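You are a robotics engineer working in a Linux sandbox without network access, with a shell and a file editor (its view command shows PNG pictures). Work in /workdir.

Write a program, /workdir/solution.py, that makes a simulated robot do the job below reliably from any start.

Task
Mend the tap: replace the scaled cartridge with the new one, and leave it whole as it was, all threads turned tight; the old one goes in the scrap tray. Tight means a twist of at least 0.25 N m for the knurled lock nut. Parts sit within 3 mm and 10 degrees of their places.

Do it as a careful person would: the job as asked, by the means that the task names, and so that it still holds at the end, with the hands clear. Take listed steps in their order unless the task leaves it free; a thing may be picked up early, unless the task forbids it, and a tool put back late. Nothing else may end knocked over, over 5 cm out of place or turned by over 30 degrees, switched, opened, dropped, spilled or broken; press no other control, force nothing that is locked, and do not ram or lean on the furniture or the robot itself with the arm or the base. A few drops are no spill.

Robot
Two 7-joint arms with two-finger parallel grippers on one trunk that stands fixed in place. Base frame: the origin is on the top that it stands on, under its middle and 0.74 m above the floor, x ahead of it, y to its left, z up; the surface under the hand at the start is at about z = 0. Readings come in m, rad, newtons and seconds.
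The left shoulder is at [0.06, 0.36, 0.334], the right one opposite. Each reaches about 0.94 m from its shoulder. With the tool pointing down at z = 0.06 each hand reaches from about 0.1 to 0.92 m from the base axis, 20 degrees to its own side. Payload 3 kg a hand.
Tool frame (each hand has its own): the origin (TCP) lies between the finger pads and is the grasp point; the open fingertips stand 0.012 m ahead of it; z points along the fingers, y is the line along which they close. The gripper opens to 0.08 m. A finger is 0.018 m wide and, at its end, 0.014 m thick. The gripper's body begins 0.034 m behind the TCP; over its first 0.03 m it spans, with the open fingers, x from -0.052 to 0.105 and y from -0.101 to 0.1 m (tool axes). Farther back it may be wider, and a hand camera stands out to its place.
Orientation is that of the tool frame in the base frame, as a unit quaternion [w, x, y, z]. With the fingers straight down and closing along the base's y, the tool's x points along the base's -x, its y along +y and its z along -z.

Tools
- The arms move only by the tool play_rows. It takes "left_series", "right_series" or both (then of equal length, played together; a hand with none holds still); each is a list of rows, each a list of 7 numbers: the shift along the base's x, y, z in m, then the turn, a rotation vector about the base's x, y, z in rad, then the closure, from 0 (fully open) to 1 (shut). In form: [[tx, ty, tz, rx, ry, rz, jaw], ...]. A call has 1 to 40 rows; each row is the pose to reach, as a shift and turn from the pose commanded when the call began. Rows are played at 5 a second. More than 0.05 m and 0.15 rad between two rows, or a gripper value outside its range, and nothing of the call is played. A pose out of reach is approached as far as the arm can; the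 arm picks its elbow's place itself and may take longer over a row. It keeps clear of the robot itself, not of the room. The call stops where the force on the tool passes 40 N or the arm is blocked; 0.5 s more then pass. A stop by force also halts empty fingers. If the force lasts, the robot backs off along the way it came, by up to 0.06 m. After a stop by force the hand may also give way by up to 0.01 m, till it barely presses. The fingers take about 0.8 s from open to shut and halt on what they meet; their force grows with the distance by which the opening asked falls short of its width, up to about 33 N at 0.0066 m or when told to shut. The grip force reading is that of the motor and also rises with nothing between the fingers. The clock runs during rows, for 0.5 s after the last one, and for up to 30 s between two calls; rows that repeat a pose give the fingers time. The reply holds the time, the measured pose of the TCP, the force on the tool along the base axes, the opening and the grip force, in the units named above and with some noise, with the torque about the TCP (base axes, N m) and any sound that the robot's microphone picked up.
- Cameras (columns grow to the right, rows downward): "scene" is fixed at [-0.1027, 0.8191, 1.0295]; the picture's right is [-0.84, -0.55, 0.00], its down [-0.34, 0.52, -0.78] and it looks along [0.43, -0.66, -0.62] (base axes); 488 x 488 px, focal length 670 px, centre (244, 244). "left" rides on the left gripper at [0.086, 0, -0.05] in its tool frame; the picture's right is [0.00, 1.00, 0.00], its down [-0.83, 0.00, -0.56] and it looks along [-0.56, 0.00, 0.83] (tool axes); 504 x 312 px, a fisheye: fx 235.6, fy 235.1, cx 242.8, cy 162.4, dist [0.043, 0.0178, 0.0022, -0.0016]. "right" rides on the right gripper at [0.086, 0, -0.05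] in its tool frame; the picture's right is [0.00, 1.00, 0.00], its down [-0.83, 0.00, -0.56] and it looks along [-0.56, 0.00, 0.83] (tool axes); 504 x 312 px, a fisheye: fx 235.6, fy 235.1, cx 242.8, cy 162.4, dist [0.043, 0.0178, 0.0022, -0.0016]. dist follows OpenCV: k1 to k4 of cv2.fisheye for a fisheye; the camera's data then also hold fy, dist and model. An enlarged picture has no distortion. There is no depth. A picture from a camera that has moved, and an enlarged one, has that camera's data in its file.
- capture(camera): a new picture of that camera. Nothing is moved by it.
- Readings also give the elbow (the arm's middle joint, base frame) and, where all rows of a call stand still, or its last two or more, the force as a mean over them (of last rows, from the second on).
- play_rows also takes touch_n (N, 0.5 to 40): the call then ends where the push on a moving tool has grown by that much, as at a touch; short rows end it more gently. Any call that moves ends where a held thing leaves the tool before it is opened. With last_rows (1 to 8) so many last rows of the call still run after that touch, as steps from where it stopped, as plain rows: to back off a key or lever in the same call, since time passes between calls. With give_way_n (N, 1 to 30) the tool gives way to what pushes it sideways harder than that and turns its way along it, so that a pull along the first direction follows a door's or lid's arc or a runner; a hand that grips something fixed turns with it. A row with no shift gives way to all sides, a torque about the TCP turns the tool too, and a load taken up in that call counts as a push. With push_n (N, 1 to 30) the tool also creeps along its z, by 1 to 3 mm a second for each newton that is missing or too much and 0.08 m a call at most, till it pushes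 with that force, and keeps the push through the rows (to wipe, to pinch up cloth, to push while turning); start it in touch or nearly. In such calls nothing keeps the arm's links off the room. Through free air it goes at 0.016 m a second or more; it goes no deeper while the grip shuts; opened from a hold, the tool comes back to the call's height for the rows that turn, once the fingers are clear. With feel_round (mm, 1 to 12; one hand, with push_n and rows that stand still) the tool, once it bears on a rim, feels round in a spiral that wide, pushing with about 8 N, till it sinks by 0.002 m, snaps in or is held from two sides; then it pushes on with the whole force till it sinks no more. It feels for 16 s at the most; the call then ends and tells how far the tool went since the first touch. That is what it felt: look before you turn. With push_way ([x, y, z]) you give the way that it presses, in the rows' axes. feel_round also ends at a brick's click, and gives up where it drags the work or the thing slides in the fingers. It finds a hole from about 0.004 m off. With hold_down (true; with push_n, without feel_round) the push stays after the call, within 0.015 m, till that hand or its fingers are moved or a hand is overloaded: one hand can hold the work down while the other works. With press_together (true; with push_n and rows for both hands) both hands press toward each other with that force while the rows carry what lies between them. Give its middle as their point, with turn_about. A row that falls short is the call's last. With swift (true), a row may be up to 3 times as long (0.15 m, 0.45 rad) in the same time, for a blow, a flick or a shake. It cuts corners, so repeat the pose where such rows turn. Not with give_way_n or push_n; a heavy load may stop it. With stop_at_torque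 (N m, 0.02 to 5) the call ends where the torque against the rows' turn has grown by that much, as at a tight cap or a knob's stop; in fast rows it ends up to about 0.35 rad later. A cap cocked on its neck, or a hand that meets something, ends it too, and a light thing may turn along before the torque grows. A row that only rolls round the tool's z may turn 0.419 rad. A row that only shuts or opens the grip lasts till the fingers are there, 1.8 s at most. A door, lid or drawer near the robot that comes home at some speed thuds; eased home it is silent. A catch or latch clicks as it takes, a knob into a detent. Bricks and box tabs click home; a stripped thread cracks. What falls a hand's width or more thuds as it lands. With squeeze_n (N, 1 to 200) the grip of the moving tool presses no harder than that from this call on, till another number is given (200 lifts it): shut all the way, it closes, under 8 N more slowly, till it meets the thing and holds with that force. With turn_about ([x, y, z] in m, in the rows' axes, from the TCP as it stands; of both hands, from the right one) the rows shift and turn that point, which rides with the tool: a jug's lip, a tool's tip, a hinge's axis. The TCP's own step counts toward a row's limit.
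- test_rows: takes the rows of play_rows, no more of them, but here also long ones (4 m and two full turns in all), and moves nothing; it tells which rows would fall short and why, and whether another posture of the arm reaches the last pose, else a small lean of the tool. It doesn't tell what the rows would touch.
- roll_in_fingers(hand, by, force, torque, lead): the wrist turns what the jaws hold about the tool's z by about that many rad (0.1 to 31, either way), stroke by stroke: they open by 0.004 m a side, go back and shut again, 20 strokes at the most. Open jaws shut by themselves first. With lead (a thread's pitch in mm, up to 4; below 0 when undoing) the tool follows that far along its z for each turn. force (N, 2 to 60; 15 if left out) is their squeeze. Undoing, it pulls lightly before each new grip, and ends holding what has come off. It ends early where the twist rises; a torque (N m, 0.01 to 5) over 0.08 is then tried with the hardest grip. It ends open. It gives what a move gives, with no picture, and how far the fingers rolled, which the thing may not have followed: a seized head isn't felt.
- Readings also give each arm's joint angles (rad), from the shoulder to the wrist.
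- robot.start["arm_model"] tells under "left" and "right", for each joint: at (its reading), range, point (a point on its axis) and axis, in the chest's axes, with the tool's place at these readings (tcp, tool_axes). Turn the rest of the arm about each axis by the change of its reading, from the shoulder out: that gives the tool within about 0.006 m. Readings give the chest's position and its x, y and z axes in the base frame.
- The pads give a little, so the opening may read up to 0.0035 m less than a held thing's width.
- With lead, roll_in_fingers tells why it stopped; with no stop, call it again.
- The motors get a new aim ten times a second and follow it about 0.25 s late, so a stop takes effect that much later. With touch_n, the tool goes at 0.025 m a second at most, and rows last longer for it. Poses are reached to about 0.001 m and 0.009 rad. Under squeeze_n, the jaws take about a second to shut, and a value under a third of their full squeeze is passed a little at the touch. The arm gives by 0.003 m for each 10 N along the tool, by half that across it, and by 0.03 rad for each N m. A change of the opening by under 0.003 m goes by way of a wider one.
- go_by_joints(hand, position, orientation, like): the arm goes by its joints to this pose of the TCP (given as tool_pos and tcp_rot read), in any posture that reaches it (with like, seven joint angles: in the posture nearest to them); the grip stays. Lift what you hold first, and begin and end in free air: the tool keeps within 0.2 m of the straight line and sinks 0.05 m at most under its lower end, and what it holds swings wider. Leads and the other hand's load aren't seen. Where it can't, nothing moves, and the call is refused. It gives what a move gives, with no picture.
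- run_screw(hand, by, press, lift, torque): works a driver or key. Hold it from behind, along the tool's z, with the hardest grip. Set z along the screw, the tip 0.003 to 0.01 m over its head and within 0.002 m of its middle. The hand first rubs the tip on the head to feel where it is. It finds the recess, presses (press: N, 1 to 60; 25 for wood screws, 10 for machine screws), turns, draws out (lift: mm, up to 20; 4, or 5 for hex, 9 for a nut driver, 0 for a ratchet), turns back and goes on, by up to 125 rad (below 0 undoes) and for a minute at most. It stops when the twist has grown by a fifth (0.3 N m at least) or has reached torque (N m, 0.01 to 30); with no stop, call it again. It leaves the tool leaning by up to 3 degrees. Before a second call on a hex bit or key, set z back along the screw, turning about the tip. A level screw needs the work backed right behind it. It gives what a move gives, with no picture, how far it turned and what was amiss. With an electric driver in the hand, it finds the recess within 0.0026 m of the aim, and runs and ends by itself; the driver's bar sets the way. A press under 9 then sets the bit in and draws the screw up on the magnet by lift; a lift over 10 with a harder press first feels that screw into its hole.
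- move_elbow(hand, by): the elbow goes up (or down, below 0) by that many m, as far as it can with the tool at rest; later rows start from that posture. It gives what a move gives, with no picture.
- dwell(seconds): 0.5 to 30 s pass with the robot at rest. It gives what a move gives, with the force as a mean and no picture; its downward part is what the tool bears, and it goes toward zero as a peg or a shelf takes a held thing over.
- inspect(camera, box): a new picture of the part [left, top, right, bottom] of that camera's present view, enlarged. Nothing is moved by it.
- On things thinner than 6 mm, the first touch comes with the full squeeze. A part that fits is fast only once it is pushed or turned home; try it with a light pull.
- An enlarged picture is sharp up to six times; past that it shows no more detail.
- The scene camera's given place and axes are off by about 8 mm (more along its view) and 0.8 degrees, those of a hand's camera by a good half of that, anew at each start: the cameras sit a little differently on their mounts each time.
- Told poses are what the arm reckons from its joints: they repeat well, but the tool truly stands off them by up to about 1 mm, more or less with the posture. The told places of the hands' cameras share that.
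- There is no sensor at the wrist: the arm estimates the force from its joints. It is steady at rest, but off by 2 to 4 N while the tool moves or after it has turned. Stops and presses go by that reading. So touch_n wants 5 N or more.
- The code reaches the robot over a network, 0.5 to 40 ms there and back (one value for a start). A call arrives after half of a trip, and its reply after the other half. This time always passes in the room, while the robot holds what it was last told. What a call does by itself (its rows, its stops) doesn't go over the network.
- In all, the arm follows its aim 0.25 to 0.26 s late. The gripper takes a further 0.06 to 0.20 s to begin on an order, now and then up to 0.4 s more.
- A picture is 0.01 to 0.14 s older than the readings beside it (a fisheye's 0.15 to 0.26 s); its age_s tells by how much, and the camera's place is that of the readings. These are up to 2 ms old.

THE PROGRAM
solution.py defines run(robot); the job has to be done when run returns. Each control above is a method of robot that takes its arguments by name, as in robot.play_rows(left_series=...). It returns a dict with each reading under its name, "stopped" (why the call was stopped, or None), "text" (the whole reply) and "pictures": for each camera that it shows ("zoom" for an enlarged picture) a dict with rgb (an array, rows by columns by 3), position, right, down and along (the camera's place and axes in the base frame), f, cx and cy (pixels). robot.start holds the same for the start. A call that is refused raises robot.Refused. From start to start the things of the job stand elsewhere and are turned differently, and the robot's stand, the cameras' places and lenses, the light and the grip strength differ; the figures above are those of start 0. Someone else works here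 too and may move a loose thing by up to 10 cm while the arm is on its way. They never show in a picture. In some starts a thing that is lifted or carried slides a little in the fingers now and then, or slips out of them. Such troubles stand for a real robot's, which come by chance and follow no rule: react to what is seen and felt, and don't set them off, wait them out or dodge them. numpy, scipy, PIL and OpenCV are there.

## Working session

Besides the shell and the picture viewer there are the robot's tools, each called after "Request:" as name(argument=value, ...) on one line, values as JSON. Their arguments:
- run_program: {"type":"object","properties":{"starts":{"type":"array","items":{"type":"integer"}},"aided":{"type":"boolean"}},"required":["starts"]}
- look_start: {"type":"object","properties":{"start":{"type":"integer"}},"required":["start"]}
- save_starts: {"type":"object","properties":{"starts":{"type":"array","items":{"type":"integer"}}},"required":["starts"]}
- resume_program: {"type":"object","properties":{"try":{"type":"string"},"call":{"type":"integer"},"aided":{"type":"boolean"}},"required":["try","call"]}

Start 0 reads:
time_s: 0.0
left_tool_pos: [0.462, 0.2583, 0.3389]
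left_tcp_rot: [0.0, 0.0, 1.0, 0.0]
left_wrist_force: [0.0, 0.0, 0.0]
left_moment: [0.0, 0.0, 0.0]
left_width: 0.0799
left_gripper_force: 0.1
left_joint angles: [0.138, -0.412, 0.103, 2.478, 0.047, 1.073, 0.209]
left_elbow: [0.008, 0.3588, 0.656]
right_tool_pos: [0.4651, -0.2353, 0.3879]
right_tcp_rot: [0.0, 0.0, 1.0, 0.0]
right_wrist_force: [0.0, 0.0, 0.0]
right_moment: [0.0, 0.0, 0.0]
right_width: 0.0799
right_gripper_force: 0.0
right_joint angles: [0.141, -0.419, 0.138, 2.354, 0.061, 1.204, 0.246]
right_elbow: [0.005, -0.356, 0.6561]
chest position: [-0.0, 0.0001, 0.3339]
chest axes: [[1.0, -0.0002, 0.0], [0.0002, 1.0, 0.0], [0.0, 0.0, 1.0]]
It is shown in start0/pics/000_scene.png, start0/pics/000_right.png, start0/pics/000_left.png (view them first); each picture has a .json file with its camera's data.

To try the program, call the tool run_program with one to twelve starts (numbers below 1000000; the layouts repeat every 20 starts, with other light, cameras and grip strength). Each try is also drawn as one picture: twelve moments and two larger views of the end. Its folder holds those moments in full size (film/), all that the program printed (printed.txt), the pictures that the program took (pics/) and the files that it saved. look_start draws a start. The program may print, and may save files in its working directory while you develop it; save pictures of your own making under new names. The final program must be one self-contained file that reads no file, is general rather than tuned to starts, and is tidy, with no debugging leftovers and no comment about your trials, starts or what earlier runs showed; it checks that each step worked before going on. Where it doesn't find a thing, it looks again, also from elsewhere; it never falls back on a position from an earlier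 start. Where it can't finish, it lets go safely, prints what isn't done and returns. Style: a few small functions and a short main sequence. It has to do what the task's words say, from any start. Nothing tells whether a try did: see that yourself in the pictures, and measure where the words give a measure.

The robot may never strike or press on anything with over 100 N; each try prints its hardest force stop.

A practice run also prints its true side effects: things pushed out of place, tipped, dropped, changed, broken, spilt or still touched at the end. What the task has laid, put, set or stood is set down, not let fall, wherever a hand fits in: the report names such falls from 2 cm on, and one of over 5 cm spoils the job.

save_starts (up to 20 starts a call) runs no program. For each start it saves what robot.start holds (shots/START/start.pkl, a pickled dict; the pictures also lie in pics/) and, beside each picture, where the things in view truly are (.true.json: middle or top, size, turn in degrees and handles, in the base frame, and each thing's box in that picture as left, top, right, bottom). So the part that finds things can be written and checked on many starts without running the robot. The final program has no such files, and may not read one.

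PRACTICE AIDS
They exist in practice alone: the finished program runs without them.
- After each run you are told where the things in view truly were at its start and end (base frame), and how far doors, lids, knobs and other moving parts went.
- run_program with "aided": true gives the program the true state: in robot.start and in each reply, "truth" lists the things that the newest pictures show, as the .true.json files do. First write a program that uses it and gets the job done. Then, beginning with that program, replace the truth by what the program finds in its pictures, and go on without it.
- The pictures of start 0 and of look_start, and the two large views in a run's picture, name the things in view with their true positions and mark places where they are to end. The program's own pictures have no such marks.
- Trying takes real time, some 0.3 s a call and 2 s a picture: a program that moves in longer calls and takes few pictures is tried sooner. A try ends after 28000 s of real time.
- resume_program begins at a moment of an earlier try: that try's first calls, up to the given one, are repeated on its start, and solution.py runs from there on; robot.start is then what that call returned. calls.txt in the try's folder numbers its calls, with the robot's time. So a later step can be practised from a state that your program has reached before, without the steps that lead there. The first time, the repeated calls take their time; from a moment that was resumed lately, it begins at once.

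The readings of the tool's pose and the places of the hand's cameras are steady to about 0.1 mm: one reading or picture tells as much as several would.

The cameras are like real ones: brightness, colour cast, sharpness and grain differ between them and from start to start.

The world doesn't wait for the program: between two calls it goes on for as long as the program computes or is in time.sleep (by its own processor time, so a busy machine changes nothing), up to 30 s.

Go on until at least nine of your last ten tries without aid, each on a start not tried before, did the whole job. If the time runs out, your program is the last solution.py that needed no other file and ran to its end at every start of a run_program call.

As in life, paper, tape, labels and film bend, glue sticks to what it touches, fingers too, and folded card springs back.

```bash
cd /workdir; ls -laR . | head -50; cat start0/pics/*.json
```

```text
.:
total 16
drwxr-xr-x  4 agent agent 4096 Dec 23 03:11 .
drwxr-xr-x 22 root  root  4096 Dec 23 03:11 ..
drwxr-xr-x  2 agent agent 4096 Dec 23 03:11 pics
drwxr-xr-x  3 agent agent 4096 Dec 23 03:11 start0

./pics:
total 8
drwxr-xr-x 2 agent agent 4096 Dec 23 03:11 .
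drwxr-xr-x 4 agent agent 4096 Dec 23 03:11 ..

./start0:
total 12
drwxr-xr-x 3 agent agent 4096 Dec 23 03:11 .
drwxr-xr-x 4 agent agent 4096 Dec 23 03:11 ..
drwxr-xr-x 2 agent agent 4096 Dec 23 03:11 pics

./start0/pics:
total 708
drwxr-xr-x 2 agent agent   4096 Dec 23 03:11 .
drwxr-xr-x 3 agent agent   4096 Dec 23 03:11 ..
-rw-r--r-- 1 agent agent    268 Jan  1  1970 000_left.json
-rw-r--r-- 1 agent agent 188099 Jan  1  1970 000_left.png
-rw-r--r-- 1 agent agent    272 Jan  1  1970 000_right.json
-rw-r--r-- 1 agent agent 204485 Jan  1  1970 000_right.png
-rw-r--r-- 1 agent agent    200 Jan  1  1970 000_scene.json
-rw-r--r-- 1 agent agent 309077 Jan  1  1970 000_scene.png
{"position": [0.3752, 0.2577, 0.3915], "right": [-0.0003, 1.0, 0.0004], "down": [0.8269, -0.0, 0.5624], "along": [0.5624, 0.0005, -0.8269], "f": 235.6, "cx": 242.8, "cy": 162.4, "fy": 235.1, "dist": [0.043, 0.0178, 0.0022, -0.0016], "model": "fisheye", "age_s": 0.249}{"position": [0.3785, -0.2356, 0.4393], "right": [-0.0004, 1.0, 0.0012], "down": [0.8269, -0.0003, 0.5623], "along": [0.5623, 0.0013, -0.8269], "f": 235.6, "cx": 242.8, "cy": 162.4, "fy": 235.1, "dist": [0.043, 0.0178, 0.0022, -0.0016], "model": "fisheye", "age_s": 0.256}{"position": [-0.1027, 0.8191, 1.0295], "right": [-0.8367, -0.5477, 0.0], "down": [-0.3402, 0.5197, -0.7836], "along": [0.4292, -0.6557, -0.6212], "f": 670.4, "cx": 244.0, "cy": 244.0, "age_s": 0.089}
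```

View /workdir/start0/pics/000_scene.png

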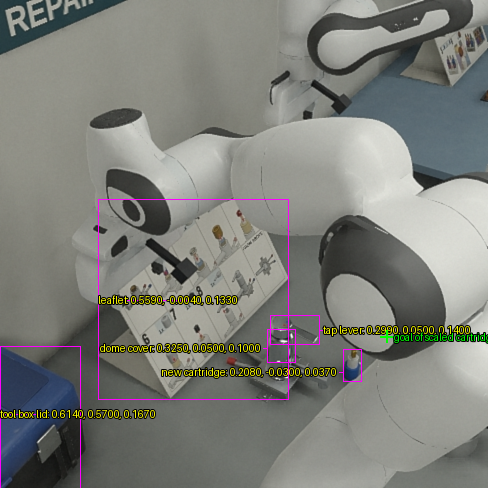

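View /workdir/start0/pics/000_right.png

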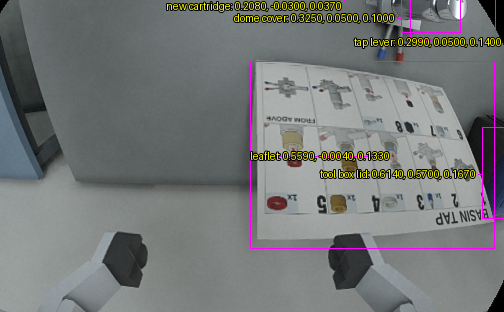

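View /workdir/start0/pics/000_left.png

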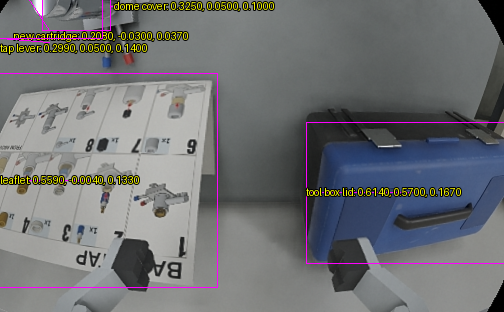

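Request:
save_starts(starts=[0,1,2,3,4,5,6,7,8,9,10,11,12,13,14,15,16,17,18,19])

```text
shots/0: start.pkl, pics/000_scene.true.json, pics/000_right.true.json, pics/000_left.true.json
shots/1: start.pkl, pics/000_scene.true.json, pics/000_right.true.json, pics/000_left.true.json
shots/2: start.pkl, pics/000_scene.true.json, pics/000_right.true.json, pics/000_left.true.json
shots/3: start.pkl, pics/000_scene.true.json, pics/000_right.true.json, pics/000_left.true.json
shots/4: start.pkl, pics/000_scene.true.json, pics/000_right.true.json, pics/000_left.true.json
shots/5: start.pkl, pics/000_scene.true.json, pics/000_right.true.json, pics/000_left.true.json
shots/6: start.pkl, pics/000_scene.true.json, pics/000_right.true.json, pics/000_left.true.json
shots/7: start.pkl, pics/000_scene.true.json, pics/000_right.true.json, pics/000_left.true.json
shots/8: start.pkl, pics/000_scene.true.json, pics/000_right.true.json, pics/000_left.true.json
shots/9: start.pkl, pics/000_scene.true.json, pics/000_right.true.json, pics/000_left.true.json
shots/10: start.pkl, pics/000_scene.true.json, pics/000_right.true.json, pics/000_left.true.json
shots/11: start.pkl, pics/000_scene.true.json, pics/000_right.true.json, pics/000_left.true.json
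shots/12: start.pkl, pics/000_scene.true.json, pics/000_right.true.json, pics/000_left.true.json
shots/13: start.pkl, pics/000_scene.true.json, pics/000_right.true.json, pics/000_left.true.json
shots/14: start.pkl, pics/000_scene.true.json, pics/000_right.true.json, pics/000_left.true.json
shots/15: start.pkl, pics/000_scene.true.json, pics/000_right.true.json, pics/000_left.true.json
shots/16: start.pkl, pics/000_scene.true.json, pics/000_right.true.json, pics/000_left.true.json
shots/17: start.pkl, pics/000_scene.true.json, pics/000_right.true.json, pics/000_left.true.json
shots/18: start.pkl, pics/000_scene.true.json, pics/000_right.true.json, pics/000_left.true.json
shots/19: start.pkl, pics/000_scene.true.json, pics/000_right.true.json, pics/000_left.true.json
```

Request:
look_start(start=1)

```text
time_s: 0.0
left_tool_pos: [0.5528, 0.3798, 0.3749]
left_tcp_rot: [0.0, 0.0, 1.0, 0.0]
left_wrist_force: [0.0, 0.0, 0.0]
left_moment: [0.0, 0.0, 0.0]
left_width: 0.0801
left_gripper_force: 0.0
left_joint angles: [-0.019, -0.194, -0.019, 2.176, -0.003, 1.159, -0.037]
left_elbow: [0.08, 0.3622, 0.66]
right_tool_pos: [0.5544, -0.0761, 0.3425]
right_tcp_rot: [0.0, 0.0, 1.0, 0.0]
right_wrist_force: [0.0, 0.0, 0.0]
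right_moment: [0.0, 0.0, 0.0]
right_width: 0.0801
right_gripper_force: 0.0
right_joint angles: [0.442, 0.059, 0.082, 1.967, -0.005, 1.115, 0.525]
right_elbow: [0.1479, -0.3109, 0.645]
chest position: [0.0001, -0.0, 0.334]
chest axes: [[1.0, -0.0002, 0.0], [0.0002, 1.0, 0.0], [0.0, 0.0, 1.0]]
pictures: runs/002_start1/pics/000_scene.png, runs/002_start1/pics/000_right.png, runs/002_start1/pics/000_left.png
```

```bash
cd /workdir; for f in shots/0/pics/*.true.json; do echo $f; cat $f; echo; done; python3 -c "
import pickle
d=pickle.load(open('shots/0/start.pkl','rb'))
for k,v in d.items():
    if k!='pictures': print(k,':',v)
for k,v in d['pictures'].items(): print(k,{a:(b if a!='rgb' else b.shape) for a,b in v.items()})
"; nproc; free -g; pip list 2>/dev/null
```

```text
shots/0/pics/000_left.true.json
{"time_s": 0.0, "things": [{"name": "new cartridge", "centre": [0.208, -0.03, 0.037], "size": [0.03, 0.033, 0.073], "yaw": -42.0, "tilt": 0, "foot_top_z": [0.0, 0.073], "box": [13, -89, 86, -25]}, {"name": "tap lever", "centre": [0.299, 0.05, 0.14], "size": [0.04, 0.092, 0.024], "yaw": -90.0, "tilt": 3, "foot_top_z": [0.125, 0.154], "box": [-3, -87, 102, 38]}, {"name": "dome cover", "centre": [0.325, 0.05, 0.1], "size": [0.051, 0.05, 0.052], "yaw": -90.0, "tilt": 0, "foot_top_z": [0.074, 0.126], "box": [42, -35, 110, 30]}, {"name": "scrap", "top": [0.186, -0.169, 0.004], "size": [0.124, 0.094], "yaw": -23.0}, {"name": "leaflet", "centre": [0.559, -0.004, 0.133], "size": [0.42, 0.193, 0.265], "yaw": -92.0, "tilt": 0, "foot_top_z": [0.0, 0.265], "box": [-40, 73, 217, 287]}, {"name": "tool box lid", "centre": [0.614, 0.57, 0.167], "handles": [[0.508, 0.564, 0.131]], "moves": "turns", "axis": [-0.05, 1.0, 0.0], "pivot": [0.721, 0.575, 0.125], "now": -0.0, "shut_open": [0.0,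 105.0], "box": [306, 122, 524, 263]}]}
shots/0/pics/000_right.true.json
{"time_s": 0.0, "things": [{"name": "new cartridge", "centre": [0.208, -0.03, 0.037], "size": [0.03, 0.033, 0.073], "yaw": -42.0, "tilt": 0, "foot_top_z": [0.0, 0.073], "box": [348, -93, 402, -49]}, {"name": "tap lever", "centre": [0.299, 0.05, 0.14], "size": [0.04, 0.092, 0.024], "yaw": -90.0, "tilt": 3, "foot_top_z": [0.125, 0.154], "box": [410, -67, 495, 39]}, {"name": "dome cover", "centre": [0.325, 0.05, 0.1], "size": [0.051, 0.05, 0.052], "yaw": -90.0, "tilt": 0, "foot_top_z": [0.074, 0.126], "box": [401, -26, 460, 32]}, {"name": "scrap", "top": [0.186, -0.169, 0.004], "size": [0.124, 0.094], "yaw": -23.0}, {"name": "leaflet", "centre": [0.559, -0.004, 0.133], "size": [0.42, 0.193, 0.265], "yaw": -92.0, "tilt": 0, "foot_top_z": [0.0, 0.265], "box": [250, 61, 494, 248]}, {"name": "tool box lid", "centre": [0.614, 0.57, 0.167], "handles": [[0.508, 0.564, 0.131]], "moves": "turns", "axis": [-0.05, 1.0, 0.0], "pivot": [0.721, 0.575, 0.125], "now": -0.0, "shut_open": [0.0, 105.0], "box": [482, 127, 532, 218]}]}
shots/0/pics/000_scene.true.json
{"time_s": 0.0, "things": [{"name": "new cartridge", "centre": [0.208, -0.03, 0.037], "size": [0.03, 0.033, 0.073], "yaw": -42.0, "tilt": 0, "foot_top_z": [0.0, 0.073], "box": [343, 349, 361, 381]}, {"name": "tap lever", "centre": [0.299, 0.05, 0.14], "size": [0.04, 0.092, 0.024], "yaw": -90.0, "tilt": 3, "foot_top_z": [0.125, 0.154], "box": [270, 315, 319, 344]}, {"name": "dome cover", "centre": [0.325, 0.05, 0.1], "size": [0.051, 0.05, 0.052], "yaw": -90.0, "tilt": 0, "foot_top_z": [0.074, 0.126], "box": [267, 329, 295, 362]}, {"name": "scrap", "top": [0.186, -0.169, 0.004], "size": [0.124, 0.094], "yaw": -23.0}, {"name": "leaflet", "centre": [0.559, -0.004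, 0.133], "size": [0.42, 0.193, 0.265], "yaw": -92.0, "tilt": 0, "foot_top_z": [0.0, 0.265], "box": [98, 199, 288, 399]}, {"name": "tool box lid", "centre": [0.614, 0.57, 0.167], "handles": [[0.508, 0.564, 0.131]], "moves": "turns", "axis": [-0.05, 1.0, 0.0], "pivot": [0.721, 0.575, 0.125], "now": -0.0, "shut_open": [0.0, 105.0], "box": [0, 346, 80, 488]}]}
stopped : None
text : time_s: 0.0
left_tool_pos: [0.462, 0.2583, 0.3389]
left_tcp_rot: [0.0, 0.0, 1.0, 0.0]
left_wrist_force: [0.0, 0.0, 0.0]
left_moment: [0.0, 0.0, 0.0]
left_width: 0.0799
left_gripper_force: 0.1
left_joint angles: [0.138, -0.412, 0.103, 2.478, 0.047, 1.073, 0.209]
left_elbow: [0.008, 0.3588, 0.656]
right_tool_pos: [0.4651, -0.2353, 0.3879]
right_tcp_rot: [0.0, 0.0, 1.0, 0.0]
right_wrist_force: [0.0, 0.0, 0.0]
right_moment: [0.0, 0.0, 0.0]
right_width: 0.0799
right_gripper_force: 0.0
right_joint angles: [0.141, -0.419, 0.138, 2.354, 0.061, 1.204, 0.246]
right_elbow: [0.005, -0.356, 0.6561]
chest position: [-0.0, 0.0001, 0.3339]
chest axes: [[1.0, -0.0002, 0.0], [0.0002, 1.0, 0.0], [0.0, 0.0, 1.0]]
time_s : 0.0
left_tool_pos : [0.462, 0.2583, 0.3389]
left_tcp_rot : [0.0, 0.0, 1.0, 0.0]
left_wrist_force : [0.0, 0.0, 0.0]
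left_moment : [0.0, 0.0, 0.0]
left_width : 0.0799
left_gripper_force : 0.1
left_joint angles : [0.138, -0.412, 0.103, 2.478, 0.047, 1.073, 0.209]
left_elbow : [0.008, 0.3588, 0.656]
right_tool_pos : [0.4651, -0.2353, 0.3879]
right_tcp_rot : [0.0, 0.0, 1.0, 0.0]
right_wrist_force : [0.0, 0.0, 0.0]
right_moment : [0.0, 0.0, 0.0]
right_width : 0.0799
right_gripper_force : 0.0
right_joint angles : [0.141, -0.419, 0.138, 2.354, 0.061, 1.204, 0.246]
right_elbow : [0.005, -0.356, 0.6561]
chest position : [-0.0, 0.0001, 0.3339]
chest axes : [[1.0, -0.0002, 0.0], [0.0002, 1.0, 0.0], [0.0, 0.0, 1.0]]
arm_model : {'left': {'at': [0.13736, -0.41225, 0.10228, 2.47819, 0.04643, 1.07408, 0.20892], 'range': [[-2.86234, 2.86234], [-1.72788, 1.72788], [-2.86234, 2.86234], [0.10472, 3.03687], [-2.86234, 2.86234], [-0.57596, 3.12414], [-3.64774, 2.07694]], 'point': [[0.06, 0.36, 0.0], [0.06, 0.36, 0.0], [-0.0654, 0.3773, 0.2896], [0.0079, 0.3587, 0.3224], [0.3758, 0.2767, 0.2119], [0.3758, 0.2767, 0.2119], [0.4619, 0.2585, 0.105]], 'axis': [[0.0, 0.0, -1.0], [0.1369, 0.9906, 0.0], [0.3968, -0.0549, -0.9162], [0.229, 0.9726, 0.0409], [-0.8601, 0.1824, 0.4765], [0.2076, 0.9782, 0.0001], [-0.0002, -0.0001, 1.0]], 'slides': [False, False, False, False, False, False, False], 'tcp': [0.4619, 0.2585, 0.005], 'tool_axes': [[-1.0, 0.0002, -0.0002], [0.0002, 1.0, 0.0001], [0.0002, 0.0001, -1.0]]}, 'right': {'at': [0.14224, -0.4194, 0.13806, 2.3541, 0.06039, 1.20393, 0.24679], 'range': [[-2.86234, 2.86234], [-1.72788, 1.72788], [-2.86234, 2.86234], [0.10472, 3.03687], [-2.86234, 2.86234], [-0.57596, 3.12414], [-3.64774, 2.07694]], 'point': [[0.06, -0.36, 0.0], [0.06, -0.36, 0.0], [-0.0674, -0.3782, 0.2886], [0.0049, -0.3564, 0.3219], [0.3799, -0.2568, 0.2611], [0.3799, -0.2568, 0.2611], [0.4652, -0.2353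, 0.1541]], 'axis': [[0.0, 0.0, 1.0], [-0.1417, 0.9899, 0.0], [-0.4032, -0.0577, 0.9133], [-0.2647, 0.9627, -0.056], [0.9052, 0.228, -0.3587], [-0.2442, 0.9697, 0.0003], [0.0, 0.0003, -1.0]], 'slides': [False, False, False, False, False, False, False], 'tcp': [0.4652, -0.2353, 0.0541], 'tool_axes': [[-1.0, 0.0001, 0.0], [0.0001, 1.0, 0.0003], [0.0, 0.0003, -1.0]]}}
scene {'position': array([-0.1027,  0.8191,  1.0295]), 'right': array([-0.8367, -0.5477,  0.    ]), 'down': array([-0.3402,  0.5197, -0.7836]), 'along': array([ 0.4292, -0.6557, -0.6212]), 'f': 670.4, 'cx': 244.0, 'cy': 244.0, 'age_s': 0.089, 'rgb': (488, 488, 3)}
right {'position': array([ 0.3785, -0.2356,  0.4393]), 'right': array([-4.0e-04,  1.0e+00,  1.2e-03]), 'down': array([ 8.269e-01, -3.000e-04,  5.623e-01]), 'along': array([ 0.5623,  0.0013, -0.8269]), 'f': 235.6, 'cx': 242.8, 'cy': 162.4, 'fy': 235.1, 'dist': array([ 0.043 ,  0.0178,  0.0022, -0.0016]), 'model': 'fisheye', 'age_s': 0.256, 'rgb': (312, 504, 3)}
left {'position': array([0.3752, 0.2577, 0.3915]), 'right': array([-3.e-04,  1.e+00,  4.e-04]), 'down': array([ 0.8269, -0.    ,  0.5624]), 'along': array([ 5.624e-01,  5.000e-04, -8.269e-01]), 'f': 235.6, 'cx': 242.8, 'cy': 162.4, 'fy': 235.1, 'dist': array([ 0.043 ,  0.0178,  0.0022, -0.0016]), 'model': 'fisheye', 'age_s': 0.249, 'rgb': (312, 504, 3)}
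2
               total        used        free      shared  buff/cache   available
Mem:               3           0           3           0           0           3
Swap:              0           0           0
```

```bash
cd /workdir; python3 -c "
from PIL import Image
import numpy as np
for c in ['scene']:
  for j in range(2):
    ims=[Image.open(f'shots/{i}/pics/000_{c}.png') for i in range(j*10,j*10+10)]
    w,h=ims[0].size
    M=Image.new('RGB',(w*4,h*3))
    for i,im in enumerate(ims): M.paste(im,((i%4)*w,(i//4)*h))
    M.save(f'/tmp/m_{c}{j}.png')
"
```

```text
(no output)
```

View /tmp/m_scene0.png

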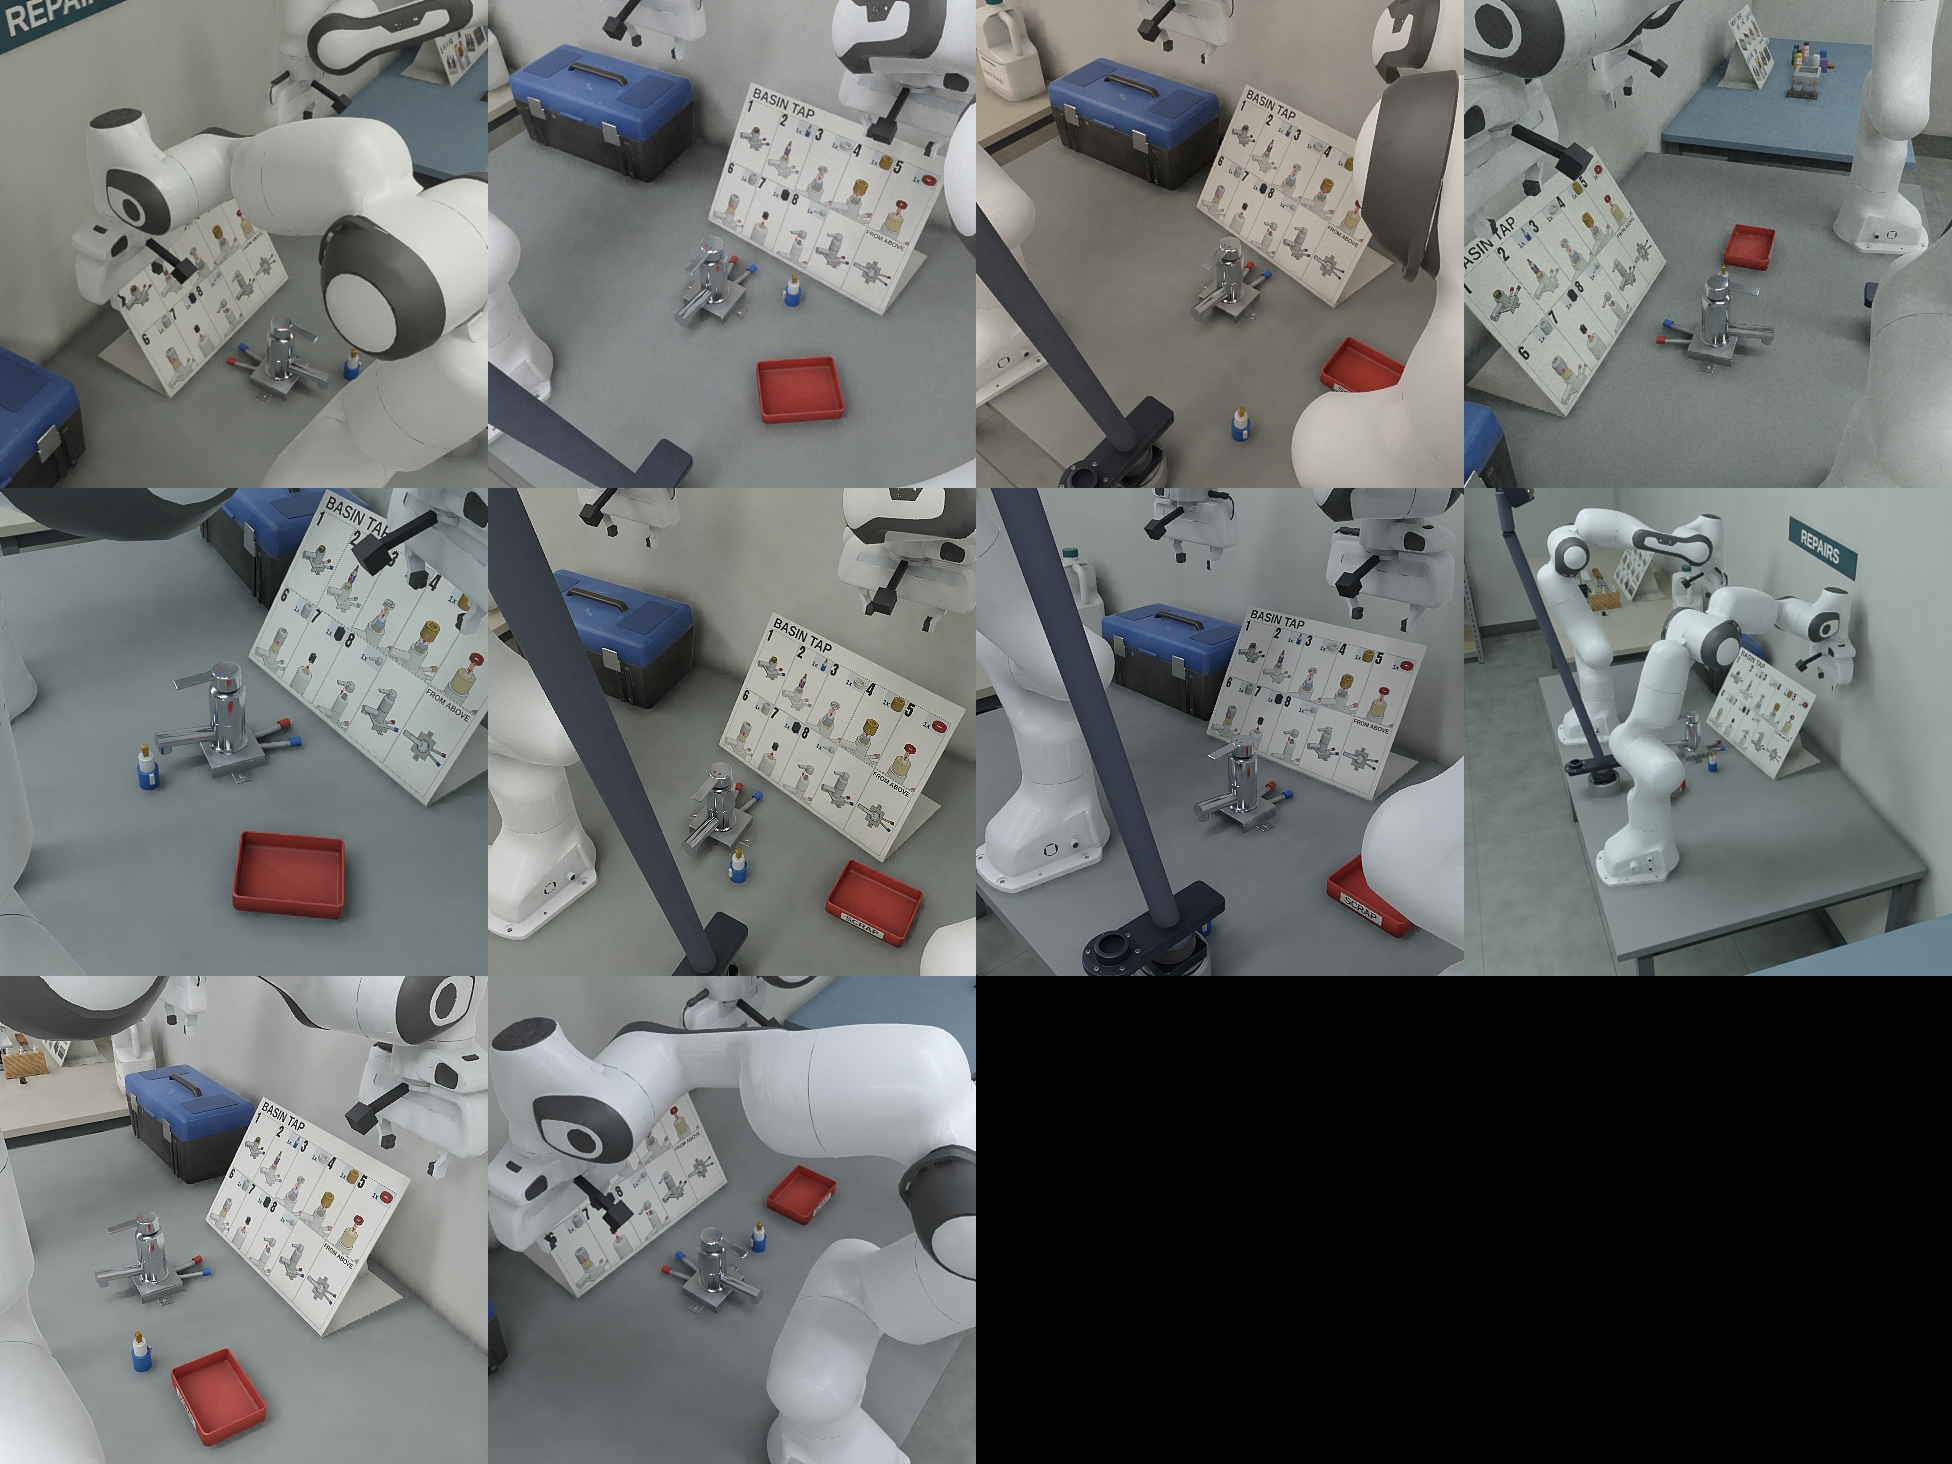

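View /workdir/runs/002_start1/pics/000_scene.png

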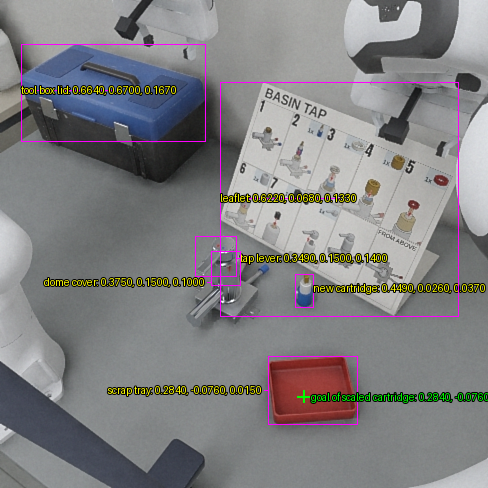

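```bash
cd /workdir; python3 -c "
import json,pickle,glob
for i in range(20):
    T={}
    for f in glob.glob(f'shots/{i}/pics/*.true.json'):
        for t in json.load(open(f))['things']: T[t['name']]=t
    d=pickle.load(open(f'shots/{i}/start.pkl','rb'))
    print(i,d['left_tool_pos'],d['right_tool_pos'],d['left_tcp_rot'],d['right_tcp_rot'],d['chest position'])
    for n in sorted(T):
        t=T[n]
        if n=='scrap tray': continue
        print('    ',n,t.get('centre',t.get('top')),t.get('size'),t.get('yaw'))
    for c in ['left','right']:
        p=d['pictures'][c]; print('    ',c,p['f'],p['cx'],p['cy'],p.get('dist'),p['rgb'].shape)
"; python3 -c "import cv2,scipy,numpy,sys;print(cv2.__version__,scipy.__version__,numpy.__version__,sys.version)"; python3 -c "import matplotlib"; python3 -c "import torch"; which gcc
```

```text
0 [0.462, 0.2583, 0.3389] [0.4651, -0.2353, 0.3879] [0.0, 0.0, 1.0, 0.0] [0.0, 0.0, 1.0, 0.0] [-0.0, 0.0001, 0.3339]
     dome cover [0.325, 0.05, 0.1] [0.051, 0.05, 0.052] -90.0
     leaflet [0.559, -0.004, 0.133] [0.42, 0.193, 0.265] -92.0
     new cartridge [0.208, -0.03, 0.037] [0.03, 0.033, 0.073] -42.0
     scrap [0.186, -0.169, 0.004] [0.124, 0.094] -23.0
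     tap lever [0.299, 0.05, 0.14] [0.04, 0.092, 0.024] -90.0
     tool box lid [0.614, 0.57, 0.167] None None
     left 235.6 242.8 162.4 [ 0.043   0.0178  0.0022 -0.0016] (312, 504, 3)
     right 235.6 242.8 162.4 [ 0.043   0.0178  0.0022 -0.0016] (312, 504, 3)
1 [0.5528, 0.3798, 0.3749] [0.5544, -0.0761, 0.3425] [0.0, 0.0, 1.0, 0.0] [0.0, 0.0, 1.0, 0.0] [0.0001, -0.0, 0.334]
     dome cover [0.375, 0.15, 0.1] [0.051, 0.05, 0.052] -90.0
     leaflet [0.622, 0.068, 0.133] [0.42, 0.193, 0.265] -96.0
     new cartridge [0.449, 0.026, 0.037] [0.03, 0.033, 0.073] -134.0
     scrap [0.284, -0.076, 0.004] [0.124, 0.094] 127.0
     tap lever [0.349, 0.15, 0.14] [0.04, 0.092, 0.024] -90.0
     tool box lid [0.664, 0.67, 0.167] None None
     left 235.6 242.8 162.4 [ 0.043   0.0178  0.0022 -0.0016] (312, 504, 3)
     right 235.6 242.8 162.4 [ 0.043   0.0178  0.0022 -0.0016] (312, 504, 3)
2 [0.5186, 0.3074, 0.4084] [0.5117, -0.1902, 0.3693] [0.0, 0.001, 1.0, 0.0] [0.0, -0.001, 1.0, 0.0] [-0.0002, 0.0001, 0.334]
     dome cover [0.375, 0.1, 0.1] [0.051, 0.05, 0.052] -90.0
     leaflet [0.616, 0.113, 0.133] [0.42, 0.193, 0.265] -102.0
     new cartridge [0.153, -0.087, 0.037] [0.03, 0.033, 0.073] -29.0
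     scrap [0.365, -0.2, 0.004] [0.124, 0.094] -90.0
     tap lever [0.349, 0.1, 0.14] [0.04, 0.092, 0.024] -90.0
     tool box lid [0.664, 0.62, 0.167] None None
     left 235.6 242.8 162.4 [ 0.043   0.0178  0.0022 -0.0016] (312, 504, 3)
     right 235.6 242.8 162.4 [ 0.043   0.0178  0.0022 -0.0016] (312, 504, 3)
3 [0.5265, 0.2959, 0.3868] [0.6236, -0.2374, 0.3273] [0.0, 0.001, 1.0, 0.0] [0.0, 0.0, 1.0, 0.0] [-0.0001, 0.0001, 0.3341]
     dome cover [0.325, 0.1, 0.1] [0.051, 0.05, 0.052] -90.0
     leaflet [0.599, 0.097, 0.133] [0.42, 0.193, 0.265] -94.0
     new cartridge [0.344, -0.043, 0.037] [0.03, 0.033, 0.073] 15.0
     scrap [0.315, -0.2, 0.004] [0.124, 0.094] -90.0
     tap lever [0.299, 0.1, 0.14] [0.04, 0.092, 0.024] -90.0
     tool box lid [0.614, 0.62, 0.167] None None
     left 235.6 242.8 162.4 [ 0.043   0.0178  0.0022 -0.0016] (312, 504, 3)
     right 235.6 242.8 162.4 [ 0.043   0.0178  0.0022 -0.0016] (312, 504, 3)
4 [0.5228, 0.3818, 0.3174] [0.5545, -0.0779, 0.3228] [-0.001, -0.001, 1.0, -0.001] [0.0, 0.0, 1.0, 0.0] [0.0001, 0.0001, 0.3339]
     dome cover [0.375, 0.1, 0.1] [0.051, 0.05, 0.052] -90.0
     leaflet [0.631, 0.128, 0.133] [0.42, 0.193, 0.265] -76.0
     new cartridge [0.249, 0.078, 0.037] [0.03, 0.033, 0.073] 5.0
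     scrap [0.367, -0.142, 0.004] [0.124, 0.094] 153.0
     tap lever [0.349, 0.1, 0.14] [0.04, 0.092, 0.024] -90.0
     tool box [0.665, 0.62, 0.062] [0.4, 0.208, 0.123] -87.0
     tool box lid [0.664, 0.62, 0.167] None None
     left 235.6 242.8 162.4 [ 0.043   0.0178  0.0022 -0.0016] (312, 504, 3)
     right 235.6 242.8 162.4 [ 0.043   0.0178  0.0022 -0.0016] (312, 504, 3)
5 [0.4784, 0.4661, 0.416] [0.4838, -0.0392, 0.404] [-0.001, 0.0, 1.0, -0.001] [0.0, 0.001, 1.0, 0.0] [-0.0, 0.0001, 0.334]
     dome cover [0.275, 0.15, 0.1] [0.051, 0.05, 0.052] -90.0
     leaflet [0.501, 0.046, 0.133] [0.42, 0.193, 0.265] -105.0
     new cartridge [0.199, 0.069, 0.037] [0.03, 0.033, 0.073] -115.0
     scrap [0.265, -0.15, 0.004] [0.124, 0.094] -90.0
     tap lever [0.249, 0.15, 0.14] [0.04, 0.092, 0.024] -90.0
     tool box [0.565, 0.67, 0.062] [0.4, 0.208, 0.123] -87.0
     tool box lid [0.564, 0.67, 0.167] None None
     left 235.6 242.8 162.4 [ 0.043   0.0178  0.0022 -0.0016] (312, 504, 3)
     right 235.6 242.8 162.4 [ 0.043   0.0178  0.0022 -0.0016] (312, 504, 3)
6 [0.4477, 0.4504, 0.4004] [0.4821, 0.0545, 0.3638] [0.0, 0.0, 1.0, 0.0] [0.0, 0.0, 1.0, 0.0] [-0.0001, 0.0001, 0.334]
     dome cover [0.325, 0.2, 0.1] [0.051, 0.05, 0.052] -90.0
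     leaflet [0.6, 0.277, 0.133] [0.42, 0.193, 0.265] -85.0
     new cartridge [0.082, 0.037, 0.037] [0.03, 0.033, 0.073] -24.0
     scrap [0.315, -0.1, 0.004] [0.124, 0.094] -90.0
     tap lever [0.299, 0.2, 0.14] [0.04, 0.092, 0.024] -90.0
     tool box lid [0.614, 0.72, 0.167] None None
     left 235.6 242.8 162.4 [ 0.043   0.0178  0.0022 -0.0016] (312, 504, 3)
     right 235.6 242.8 162.4 [ 0.043   0.0178  0.0022 -0.0016] (312, 504, 3)
7 [0.4988, 0.3912, 0.4227] [0.6751, -0.1483, 0.3311] [0.0, 0.0, 1.0, 0.0] [-0.001, 0.0, 1.0, 0.0] [-0.0001, -0.0001, 0.3339]
     dome cover [0.325, 0.1, 0.1] [0.051, 0.05, 0.052] -90.0
     leaflet [0.566, 0.084, 0.133] [0.42, 0.193, 0.265] -78.0
     new cartridge [0.352, -0.019, 0.037] [0.03, 0.033, 0.073] -163.0
     scrap [0.163, -0.084, 0.004] [0.124, 0.094] 38.0
     tap lever [0.299, 0.1, 0.14] [0.04, 0.092, 0.024] -90.0
     tool box lid [0.614, 0.62, 0.167] None None
     left 235.6 242.8 162.4 [ 0.043   0.0178  0.0022 -0.0016] (312, 504, 3)
     right 235.6 242.8 162.4 [ 0.043   0.0178  0.0022 -0.0016] (312, 504, 3)
8 [0.5052, 0.344, 0.4133] [0.6009, -0.2162, 0.3536] [0.0, 0.0, 1.0, 0.0] [0.0, 0.0, 1.0, 0.0] [-0.0001, -0.0, 0.334]
     dome cover [0.325, 0.1, 0.1] [0.051, 0.05, 0.052] -90.0
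     leaflet [0.609, 0.048, 0.133] [0.42, 0.193, 0.265] -86.0
     new cartridge [0.24, -0.082, 0.037] [0.03, 0.033, 0.073] 103.0
     scrap [0.315, -0.2, 0.004] [0.124, 0.094] -90.0
     tap lever [0.299, 0.1, 0.14] [0.04, 0.092, 0.024] -90.0
     tool box lid [0.614, 0.62, 0.167] None None
     left 235.6 242.8 162.4 [ 0.043   0.0178  0.0022 -0.0016] (312, 504, 3)
     right 235.6 242.8 162.4 [ 0.043   0.0178  0.0022 -0.0016] (312, 504, 3)
9 [0.4165, 0.441, 0.3734] [0.4853, 0.0058, 0.3864] [0.0, 0.001, 1.0, 0.0] [0.0, 0.001, 1.0, 0.001] [-0.0002, 0.0001, 0.334]
     dome cover [0.375, 0.2, 0.1] [0.051, 0.05, 0.052] -90.0
     leaflet [0.641, 0.15, 0.133] [0.42, 0.193, 0.265] -96.0
     new cartridge [0.364, 0.067, 0.037] [0.03, 0.033, 0.073] 151.0
     scrap [0.365, -0.1, 0.004] [0.124, 0.094] -90.0
     tap lever [0.349, 0.2, 0.14] [0.04, 0.092, 0.024] -90.0
     tool box lid [0.664, 0.72, 0.167] None None
     left 235.6 242.8 162.4 [ 0.043   0.0178  0.0022 -0.0016] (312, 504, 3)
     right 235.6 242.8 162.4 [ 0.043   0.0178  0.0022 -0.0016] (312, 504, 3)
10 [0.4607, 0.272, 0.4008] [0.5662, -0.0497, 0.3464] [0.0, -0.001, 1.0, 0.001] [0.0, 0.0, 1.0, 0.0] [-0.0001, -0.0, 0.3341]
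     dome cover [0.375, 0.15, 0.1] [0.051, 0.05, 0.052] -90.0
     leaflet [0.634, 0.154, 0.133] [0.42, 0.193, 0.265] -104.0
     new cartridge [0.354, -0.041, 0.037] [0.03, 0.033, 0.073] -146.0
     scrap [0.365, -0.15, 0.004] [0.124, 0.094] -90.0
     tap lever [0.349, 0.15, 0.14] [0.04, 0.092, 0.024] -90.0
     left 235.6 242.8 162.4 [ 0.043   0.0178  0.0022 -0.0016] (312, 504, 3)
     right 235.6 242.8 162.4 [ 0.043   0.0178  0.0022 -0.0016] (312, 504, 3)
11 [0.6336, 0.2923, 0.3479] [0.4994, -0.1891, 0.3863] [0.0, 0.0, 1.0, 0.0] [0.001, 0.0, 1.0, 0.0] [0.0002, 0.0002, 0.334]
     dome cover [0.275, 0.05, 0.1] [0.051, 0.05, 0.052] -90.0
     leaflet [0.504, 0.086, 0.133] [0.42, 0.193, 0.265] -75.0
     new cartridge [0.288, -0.081, 0.037] [0.03, 0.033, 0.073] -49.0
     scrap [0.179, 0.006, 0.004] [0.124, 0.094] 97.0
     tap lever [0.249, 0.05, 0.14] [0.04, 0.092, 0.024] -90.0
     tool box [0.565, 0.57, 0.062] [0.4, 0.208, 0.123] -87.0
     tool box lid [0.564, 0.57, 0.167] None None
     left 235.6 242.8 162.4 [ 0.043   0.0178  0.0022 -0.0016] (312, 504, 3)
     right 235.6 242.8 162.4 [ 0.043   0.0178  0.0022 -0.0016] (312, 504, 3)
12 [0.5853, 0.3722, 0.3901] [0.4857, -0.1903, 0.3571] [0.001, -0.001, 1.0, 0.0] [0.001, 0.001, 1.0, 0.0] [0.0, 0.0001, 0.334]
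     dome cover [0.275, 0.05, 0.1] [0.051, 0.05, 0.052] -90.0
     leaflet [0.534, 0.092, 0.133] [0.42, 0.193, 0.265] -78.0
     new cartridge [0.21, 0.083, 0.037] [0.03, 0.033, 0.073] -148.0
     scrap [0.243, -0.123, 0.004] [0.124, 0.094] -177.0
     tap lever [0.249, 0.05, 0.14] [0.04, 0.092, 0.024] -90.0
     tool box [0.565, 0.57, 0.062] [0.4, 0.208, 0.123] -87.0
     tool box lid [0.564, 0.57, 0.167] None None
     left 235.6 242.8 162.4 [ 0.043   0.0178  0.0022 -0.0016] (312, 504, 3)
     right 235.6 242.8 162.4 [ 0.043   0.0178  0.0022 -0.0016] (312, 504, 3)
13 [0.4988, 0.4442, 0.3917] [0.4836, -0.0462, 0.409] [0.0, -0.001, 1.0, -0.001] [-0.001, 0.002, 1.0, 0.002] [0.0001, -0.0001, 0.3339]
     dome cover [0.375, 0.15, 0.1] [0.051, 0.05, 0.052] -90.0
     leaflet [0.637, 0.225, 0.133] [0.42, 0.193, 0.265] -87.0
     new cartridge [0.17, 0.09, 0.037] [0.03, 0.033, 0.073] -61.0
     scrap [0.365, -0.15, 0.004] [0.124, 0.094] -90.0
     tap lever [0.349, 0.15, 0.14] [0.04, 0.092, 0.024] -90.0
     tool box [0.665, 0.67, 0.062] [0.4, 0.208, 0.123] -87.0
     tool box lid [0.664, 0.67, 0.167] None None
     left 235.6 242.8 162.4 [ 0.043   0.0178  0.0022 -0.0016] (312, 504, 3)
     right 235.6 242.8 162.4 [ 0.043   0.0178  0.0022 -0.0016] (312, 504, 3)
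14 [0.4802, 0.4005, 0.4104] [0.5436, -0.0872, 0.4078] [0.0, -0.001, 1.0, 0.0] [0.0, 0.0, 1.0, 0.0] [-0.0, 0.0, 0.3341]
     dome cover [0.375, 0.15, 0.1] [0.051, 0.05, 0.052] -90.0
     leaflet [0.594, 0.08, 0.133] [0.42, 0.193, 0.265] -99.0
     new cartridge [0.272, 0.109, 0.037] [0.03, 0.033, 0.073] 78.0
     scrap [0.309, -0.113, 0.004] [0.124, 0.094] 0.0
     tap lever [0.349, 0.15, 0.14] [0.04, 0.092, 0.024] -90.0
     tool box lid [0.664, 0.67, 0.167] None None
     left 235.6 242.8 162.4 [ 0.043   0.0178  0.0022 -0.0016] (312, 504, 3)
     right 235.6 242.8 162.4 [ 0.043   0.0178  0.0022 -0.0016] (312, 504, 3)
15 [0.4851, 0.0024, 0.3283] [0.4437, -0.4151, 0.3146] [0.001, 0.0, 1.0, 0.0] [0.0, 0.0, 1.0, 0.0] [0.0001, 0.0001, 0.3341]
     dome cover [0.325, -0.1, 0.1] [0.051, 0.05, 0.052] -90.0
     leaflet [0.548, -0.223, 0.133] [0.42, 0.193, 0.265] -86.0
     new cartridge [0.23, -0.123, 0.037] [0.03, 0.033, 0.073] -17.0
     scrap [0.269, -0.325, 0.004] [0.124, 0.094] -70.0
     tap lever [0.299, -0.1, 0.14] [0.04, 0.092, 0.024] -90.0
     left 235.6 242.8 162.4 [ 0.043   0.0178  0.0022 -0.0016] (312, 504, 3)
     right 235.6 242.8 162.4 [ 0.043   0.0178  0.0022 -0.0016] (312, 504, 3)
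16 [0.4215, 0.5233, 0.4136] [0.478, 0.0855, 0.411] [0.0, 0.0, 1.0, 0.0] [0.0, 0.002, 1.0, -0.001] [0.0001, 0.0, 0.3339]
     dome cover [0.325, 0.25, 0.1] [0.051, 0.05, 0.052] -90.0
     leaflet [0.589, 0.327, 0.133] [0.42, 0.193, 0.265] -87.0
     new cartridge [0.338, 0.123, 0.037] [0.03, 0.033, 0.073] -35.0
     scrap [0.176, 0.133, 0.004] [0.124, 0.094] -32.0
     tap lever [0.299, 0.25, 0.14] [0.04, 0.092, 0.024] -90.0
     tool box lid [0.614, 0.77, 0.167] None None
     left 235.6 242.8 162.4 [ 0.043   0.0178  0.0022 -0.0016] (312, 504, 3)
     right 235.6 242.8 162.4 [ 0.043   0.0178  0.0022 -0.0016] (312, 504, 3)
17 [0.5393, 0.3906, 0.4027] [0.5725, -0.1834, 0.3819] [-0.001, -0.001, 1.0, 0.0] [0.0, 0.0, 1.0, 0.0] [0.0001, 0.0001, 0.334]
     dome cover [0.325, 0.1, 0.1] [0.051, 0.05, 0.052] -90.0
     leaflet [0.568, 0.165, 0.133] [0.42, 0.193, 0.265] -105.0
     new cartridge [0.379, -0.026, 0.037] [0.03, 0.033, 0.073] -23.0
     scrap [0.211, -0.054, 0.004] [0.124, 0.094] -75.0
     tap lever [0.299, 0.1, 0.14] [0.04, 0.092, 0.024] -90.0
     tool box [0.615, 0.62, 0.062] [0.4, 0.208, 0.123] -87.0
     tool box lid [0.614, 0.62, 0.167] None None
     left 235.6 242.8 162.4 [ 0.043   0.0178  0.0022 -0.0016] (312, 504, 3)
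     right 235.6 242.8 162.4 [ 0.043   0.0178  0.0022 -0.0016] (312, 504, 3)
18 [0.4704, 0.448, 0.3664] [0.557, -0.0544, 0.3347] [0.0, 0.0, 1.0, 0.0] [0.0, 0.001, 1.0, 0.0] [-0.0001, -0.0, 0.3339]
     dome cover [0.375, 0.2, 0.1] [0.051, 0.05, 0.052] -90.0
     leaflet [0.619, 0.155, 0.133] [0.42, 0.193, 0.265] -85.0
     new cartridge [0.428, 0.124, 0.037] [0.03, 0.033, 0.073] -148.0
     scrap [0.397, 0.008, 0.004] [0.124, 0.094] -170.0
     tap lever [0.349, 0.2, 0.14] [0.04, 0.092, 0.024] -90.0
     tool box lid [0.664, 0.72, 0.167] None None
     left 235.6 242.8 162.4 [ 0.043   0.0178  0.0022 -0.0016] (312, 504, 3)
     right 235.6 242.8 162.4 [ 0.043   0.0178  0.0022 -0.0016] (312, 504, 3)
19 [0.5005, 0.4488, 0.3194] [0.5642, -0.0821, 0.3363] [0.0, -0.001, 1.0, 0.0] [0.0, 0.0, 1.0, 0.0] [0.0, -0.0001, 0.334]
     dome cover [0.375, 0.15, 0.1] [0.051, 0.05, 0.052] -90.0
     leaflet [0.651, 0.168, 0.133] [0.42, 0.193, 0.265] -92.0
     new cartridge [0.401, 0.282, 0.037] [0.03, 0.033, 0.073] -147.0
     scrap [0.365, -0.15, 0.004] [0.124, 0.094] -90.0
     tap lever [0.349, 0.15, 0.14] [0.04, 0.092, 0.024] -90.0
     tool box [0.665, 0.67, 0.062] [0.4, 0.208, 0.123] -87.0
     tool box lid [0.664, 0.67, 0.167] None None
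     left 235.6 242.8 162.4 [ 0.043   0.0178  0.0022 -0.0016] (312, 504, 3)
     right 235.6 242.8 162.4 [ 0.043   0.0178  0.0022 -0.0016] (312, 504, 3)
4.12.0 1.16.1 2.3.5 3.13.15 (main, Aug  5 2026, 12:25:43) [GCC 15.3.0]Traceback (most recent call last):
  File "<string>", line 1, in <module>
    import matplotlib
ModuleNotFoundError: No module named 'matplotlib'
Traceback (most recent call last):
  File "<string>", line 1, in <module>
    import torch
ModuleNotFoundError: No module named 'torch'
which: no gcc in (/usr/local/sbin:/usr/local/bin:/usr/sbin:/usr/bin:/sbin:/bin)
```

```bash
cd /workdir; cat > solution.py <<'E'
def run(robot):
    for box in [[215,80,465,330],[230,90,330,190],[290,100,390,200],[360,130,460,230],[215,160,315,260],[290,190,420,320],[180,230,280,330],[280,265,330,315]]:
        r=robot.inspect(camera='scene',box=box)
        print(r['text'], {k:(v if k!='rgb' else v.shape) for k,v in r['pictures']['zoom'].items()})
E
```

```text
(no output)
```

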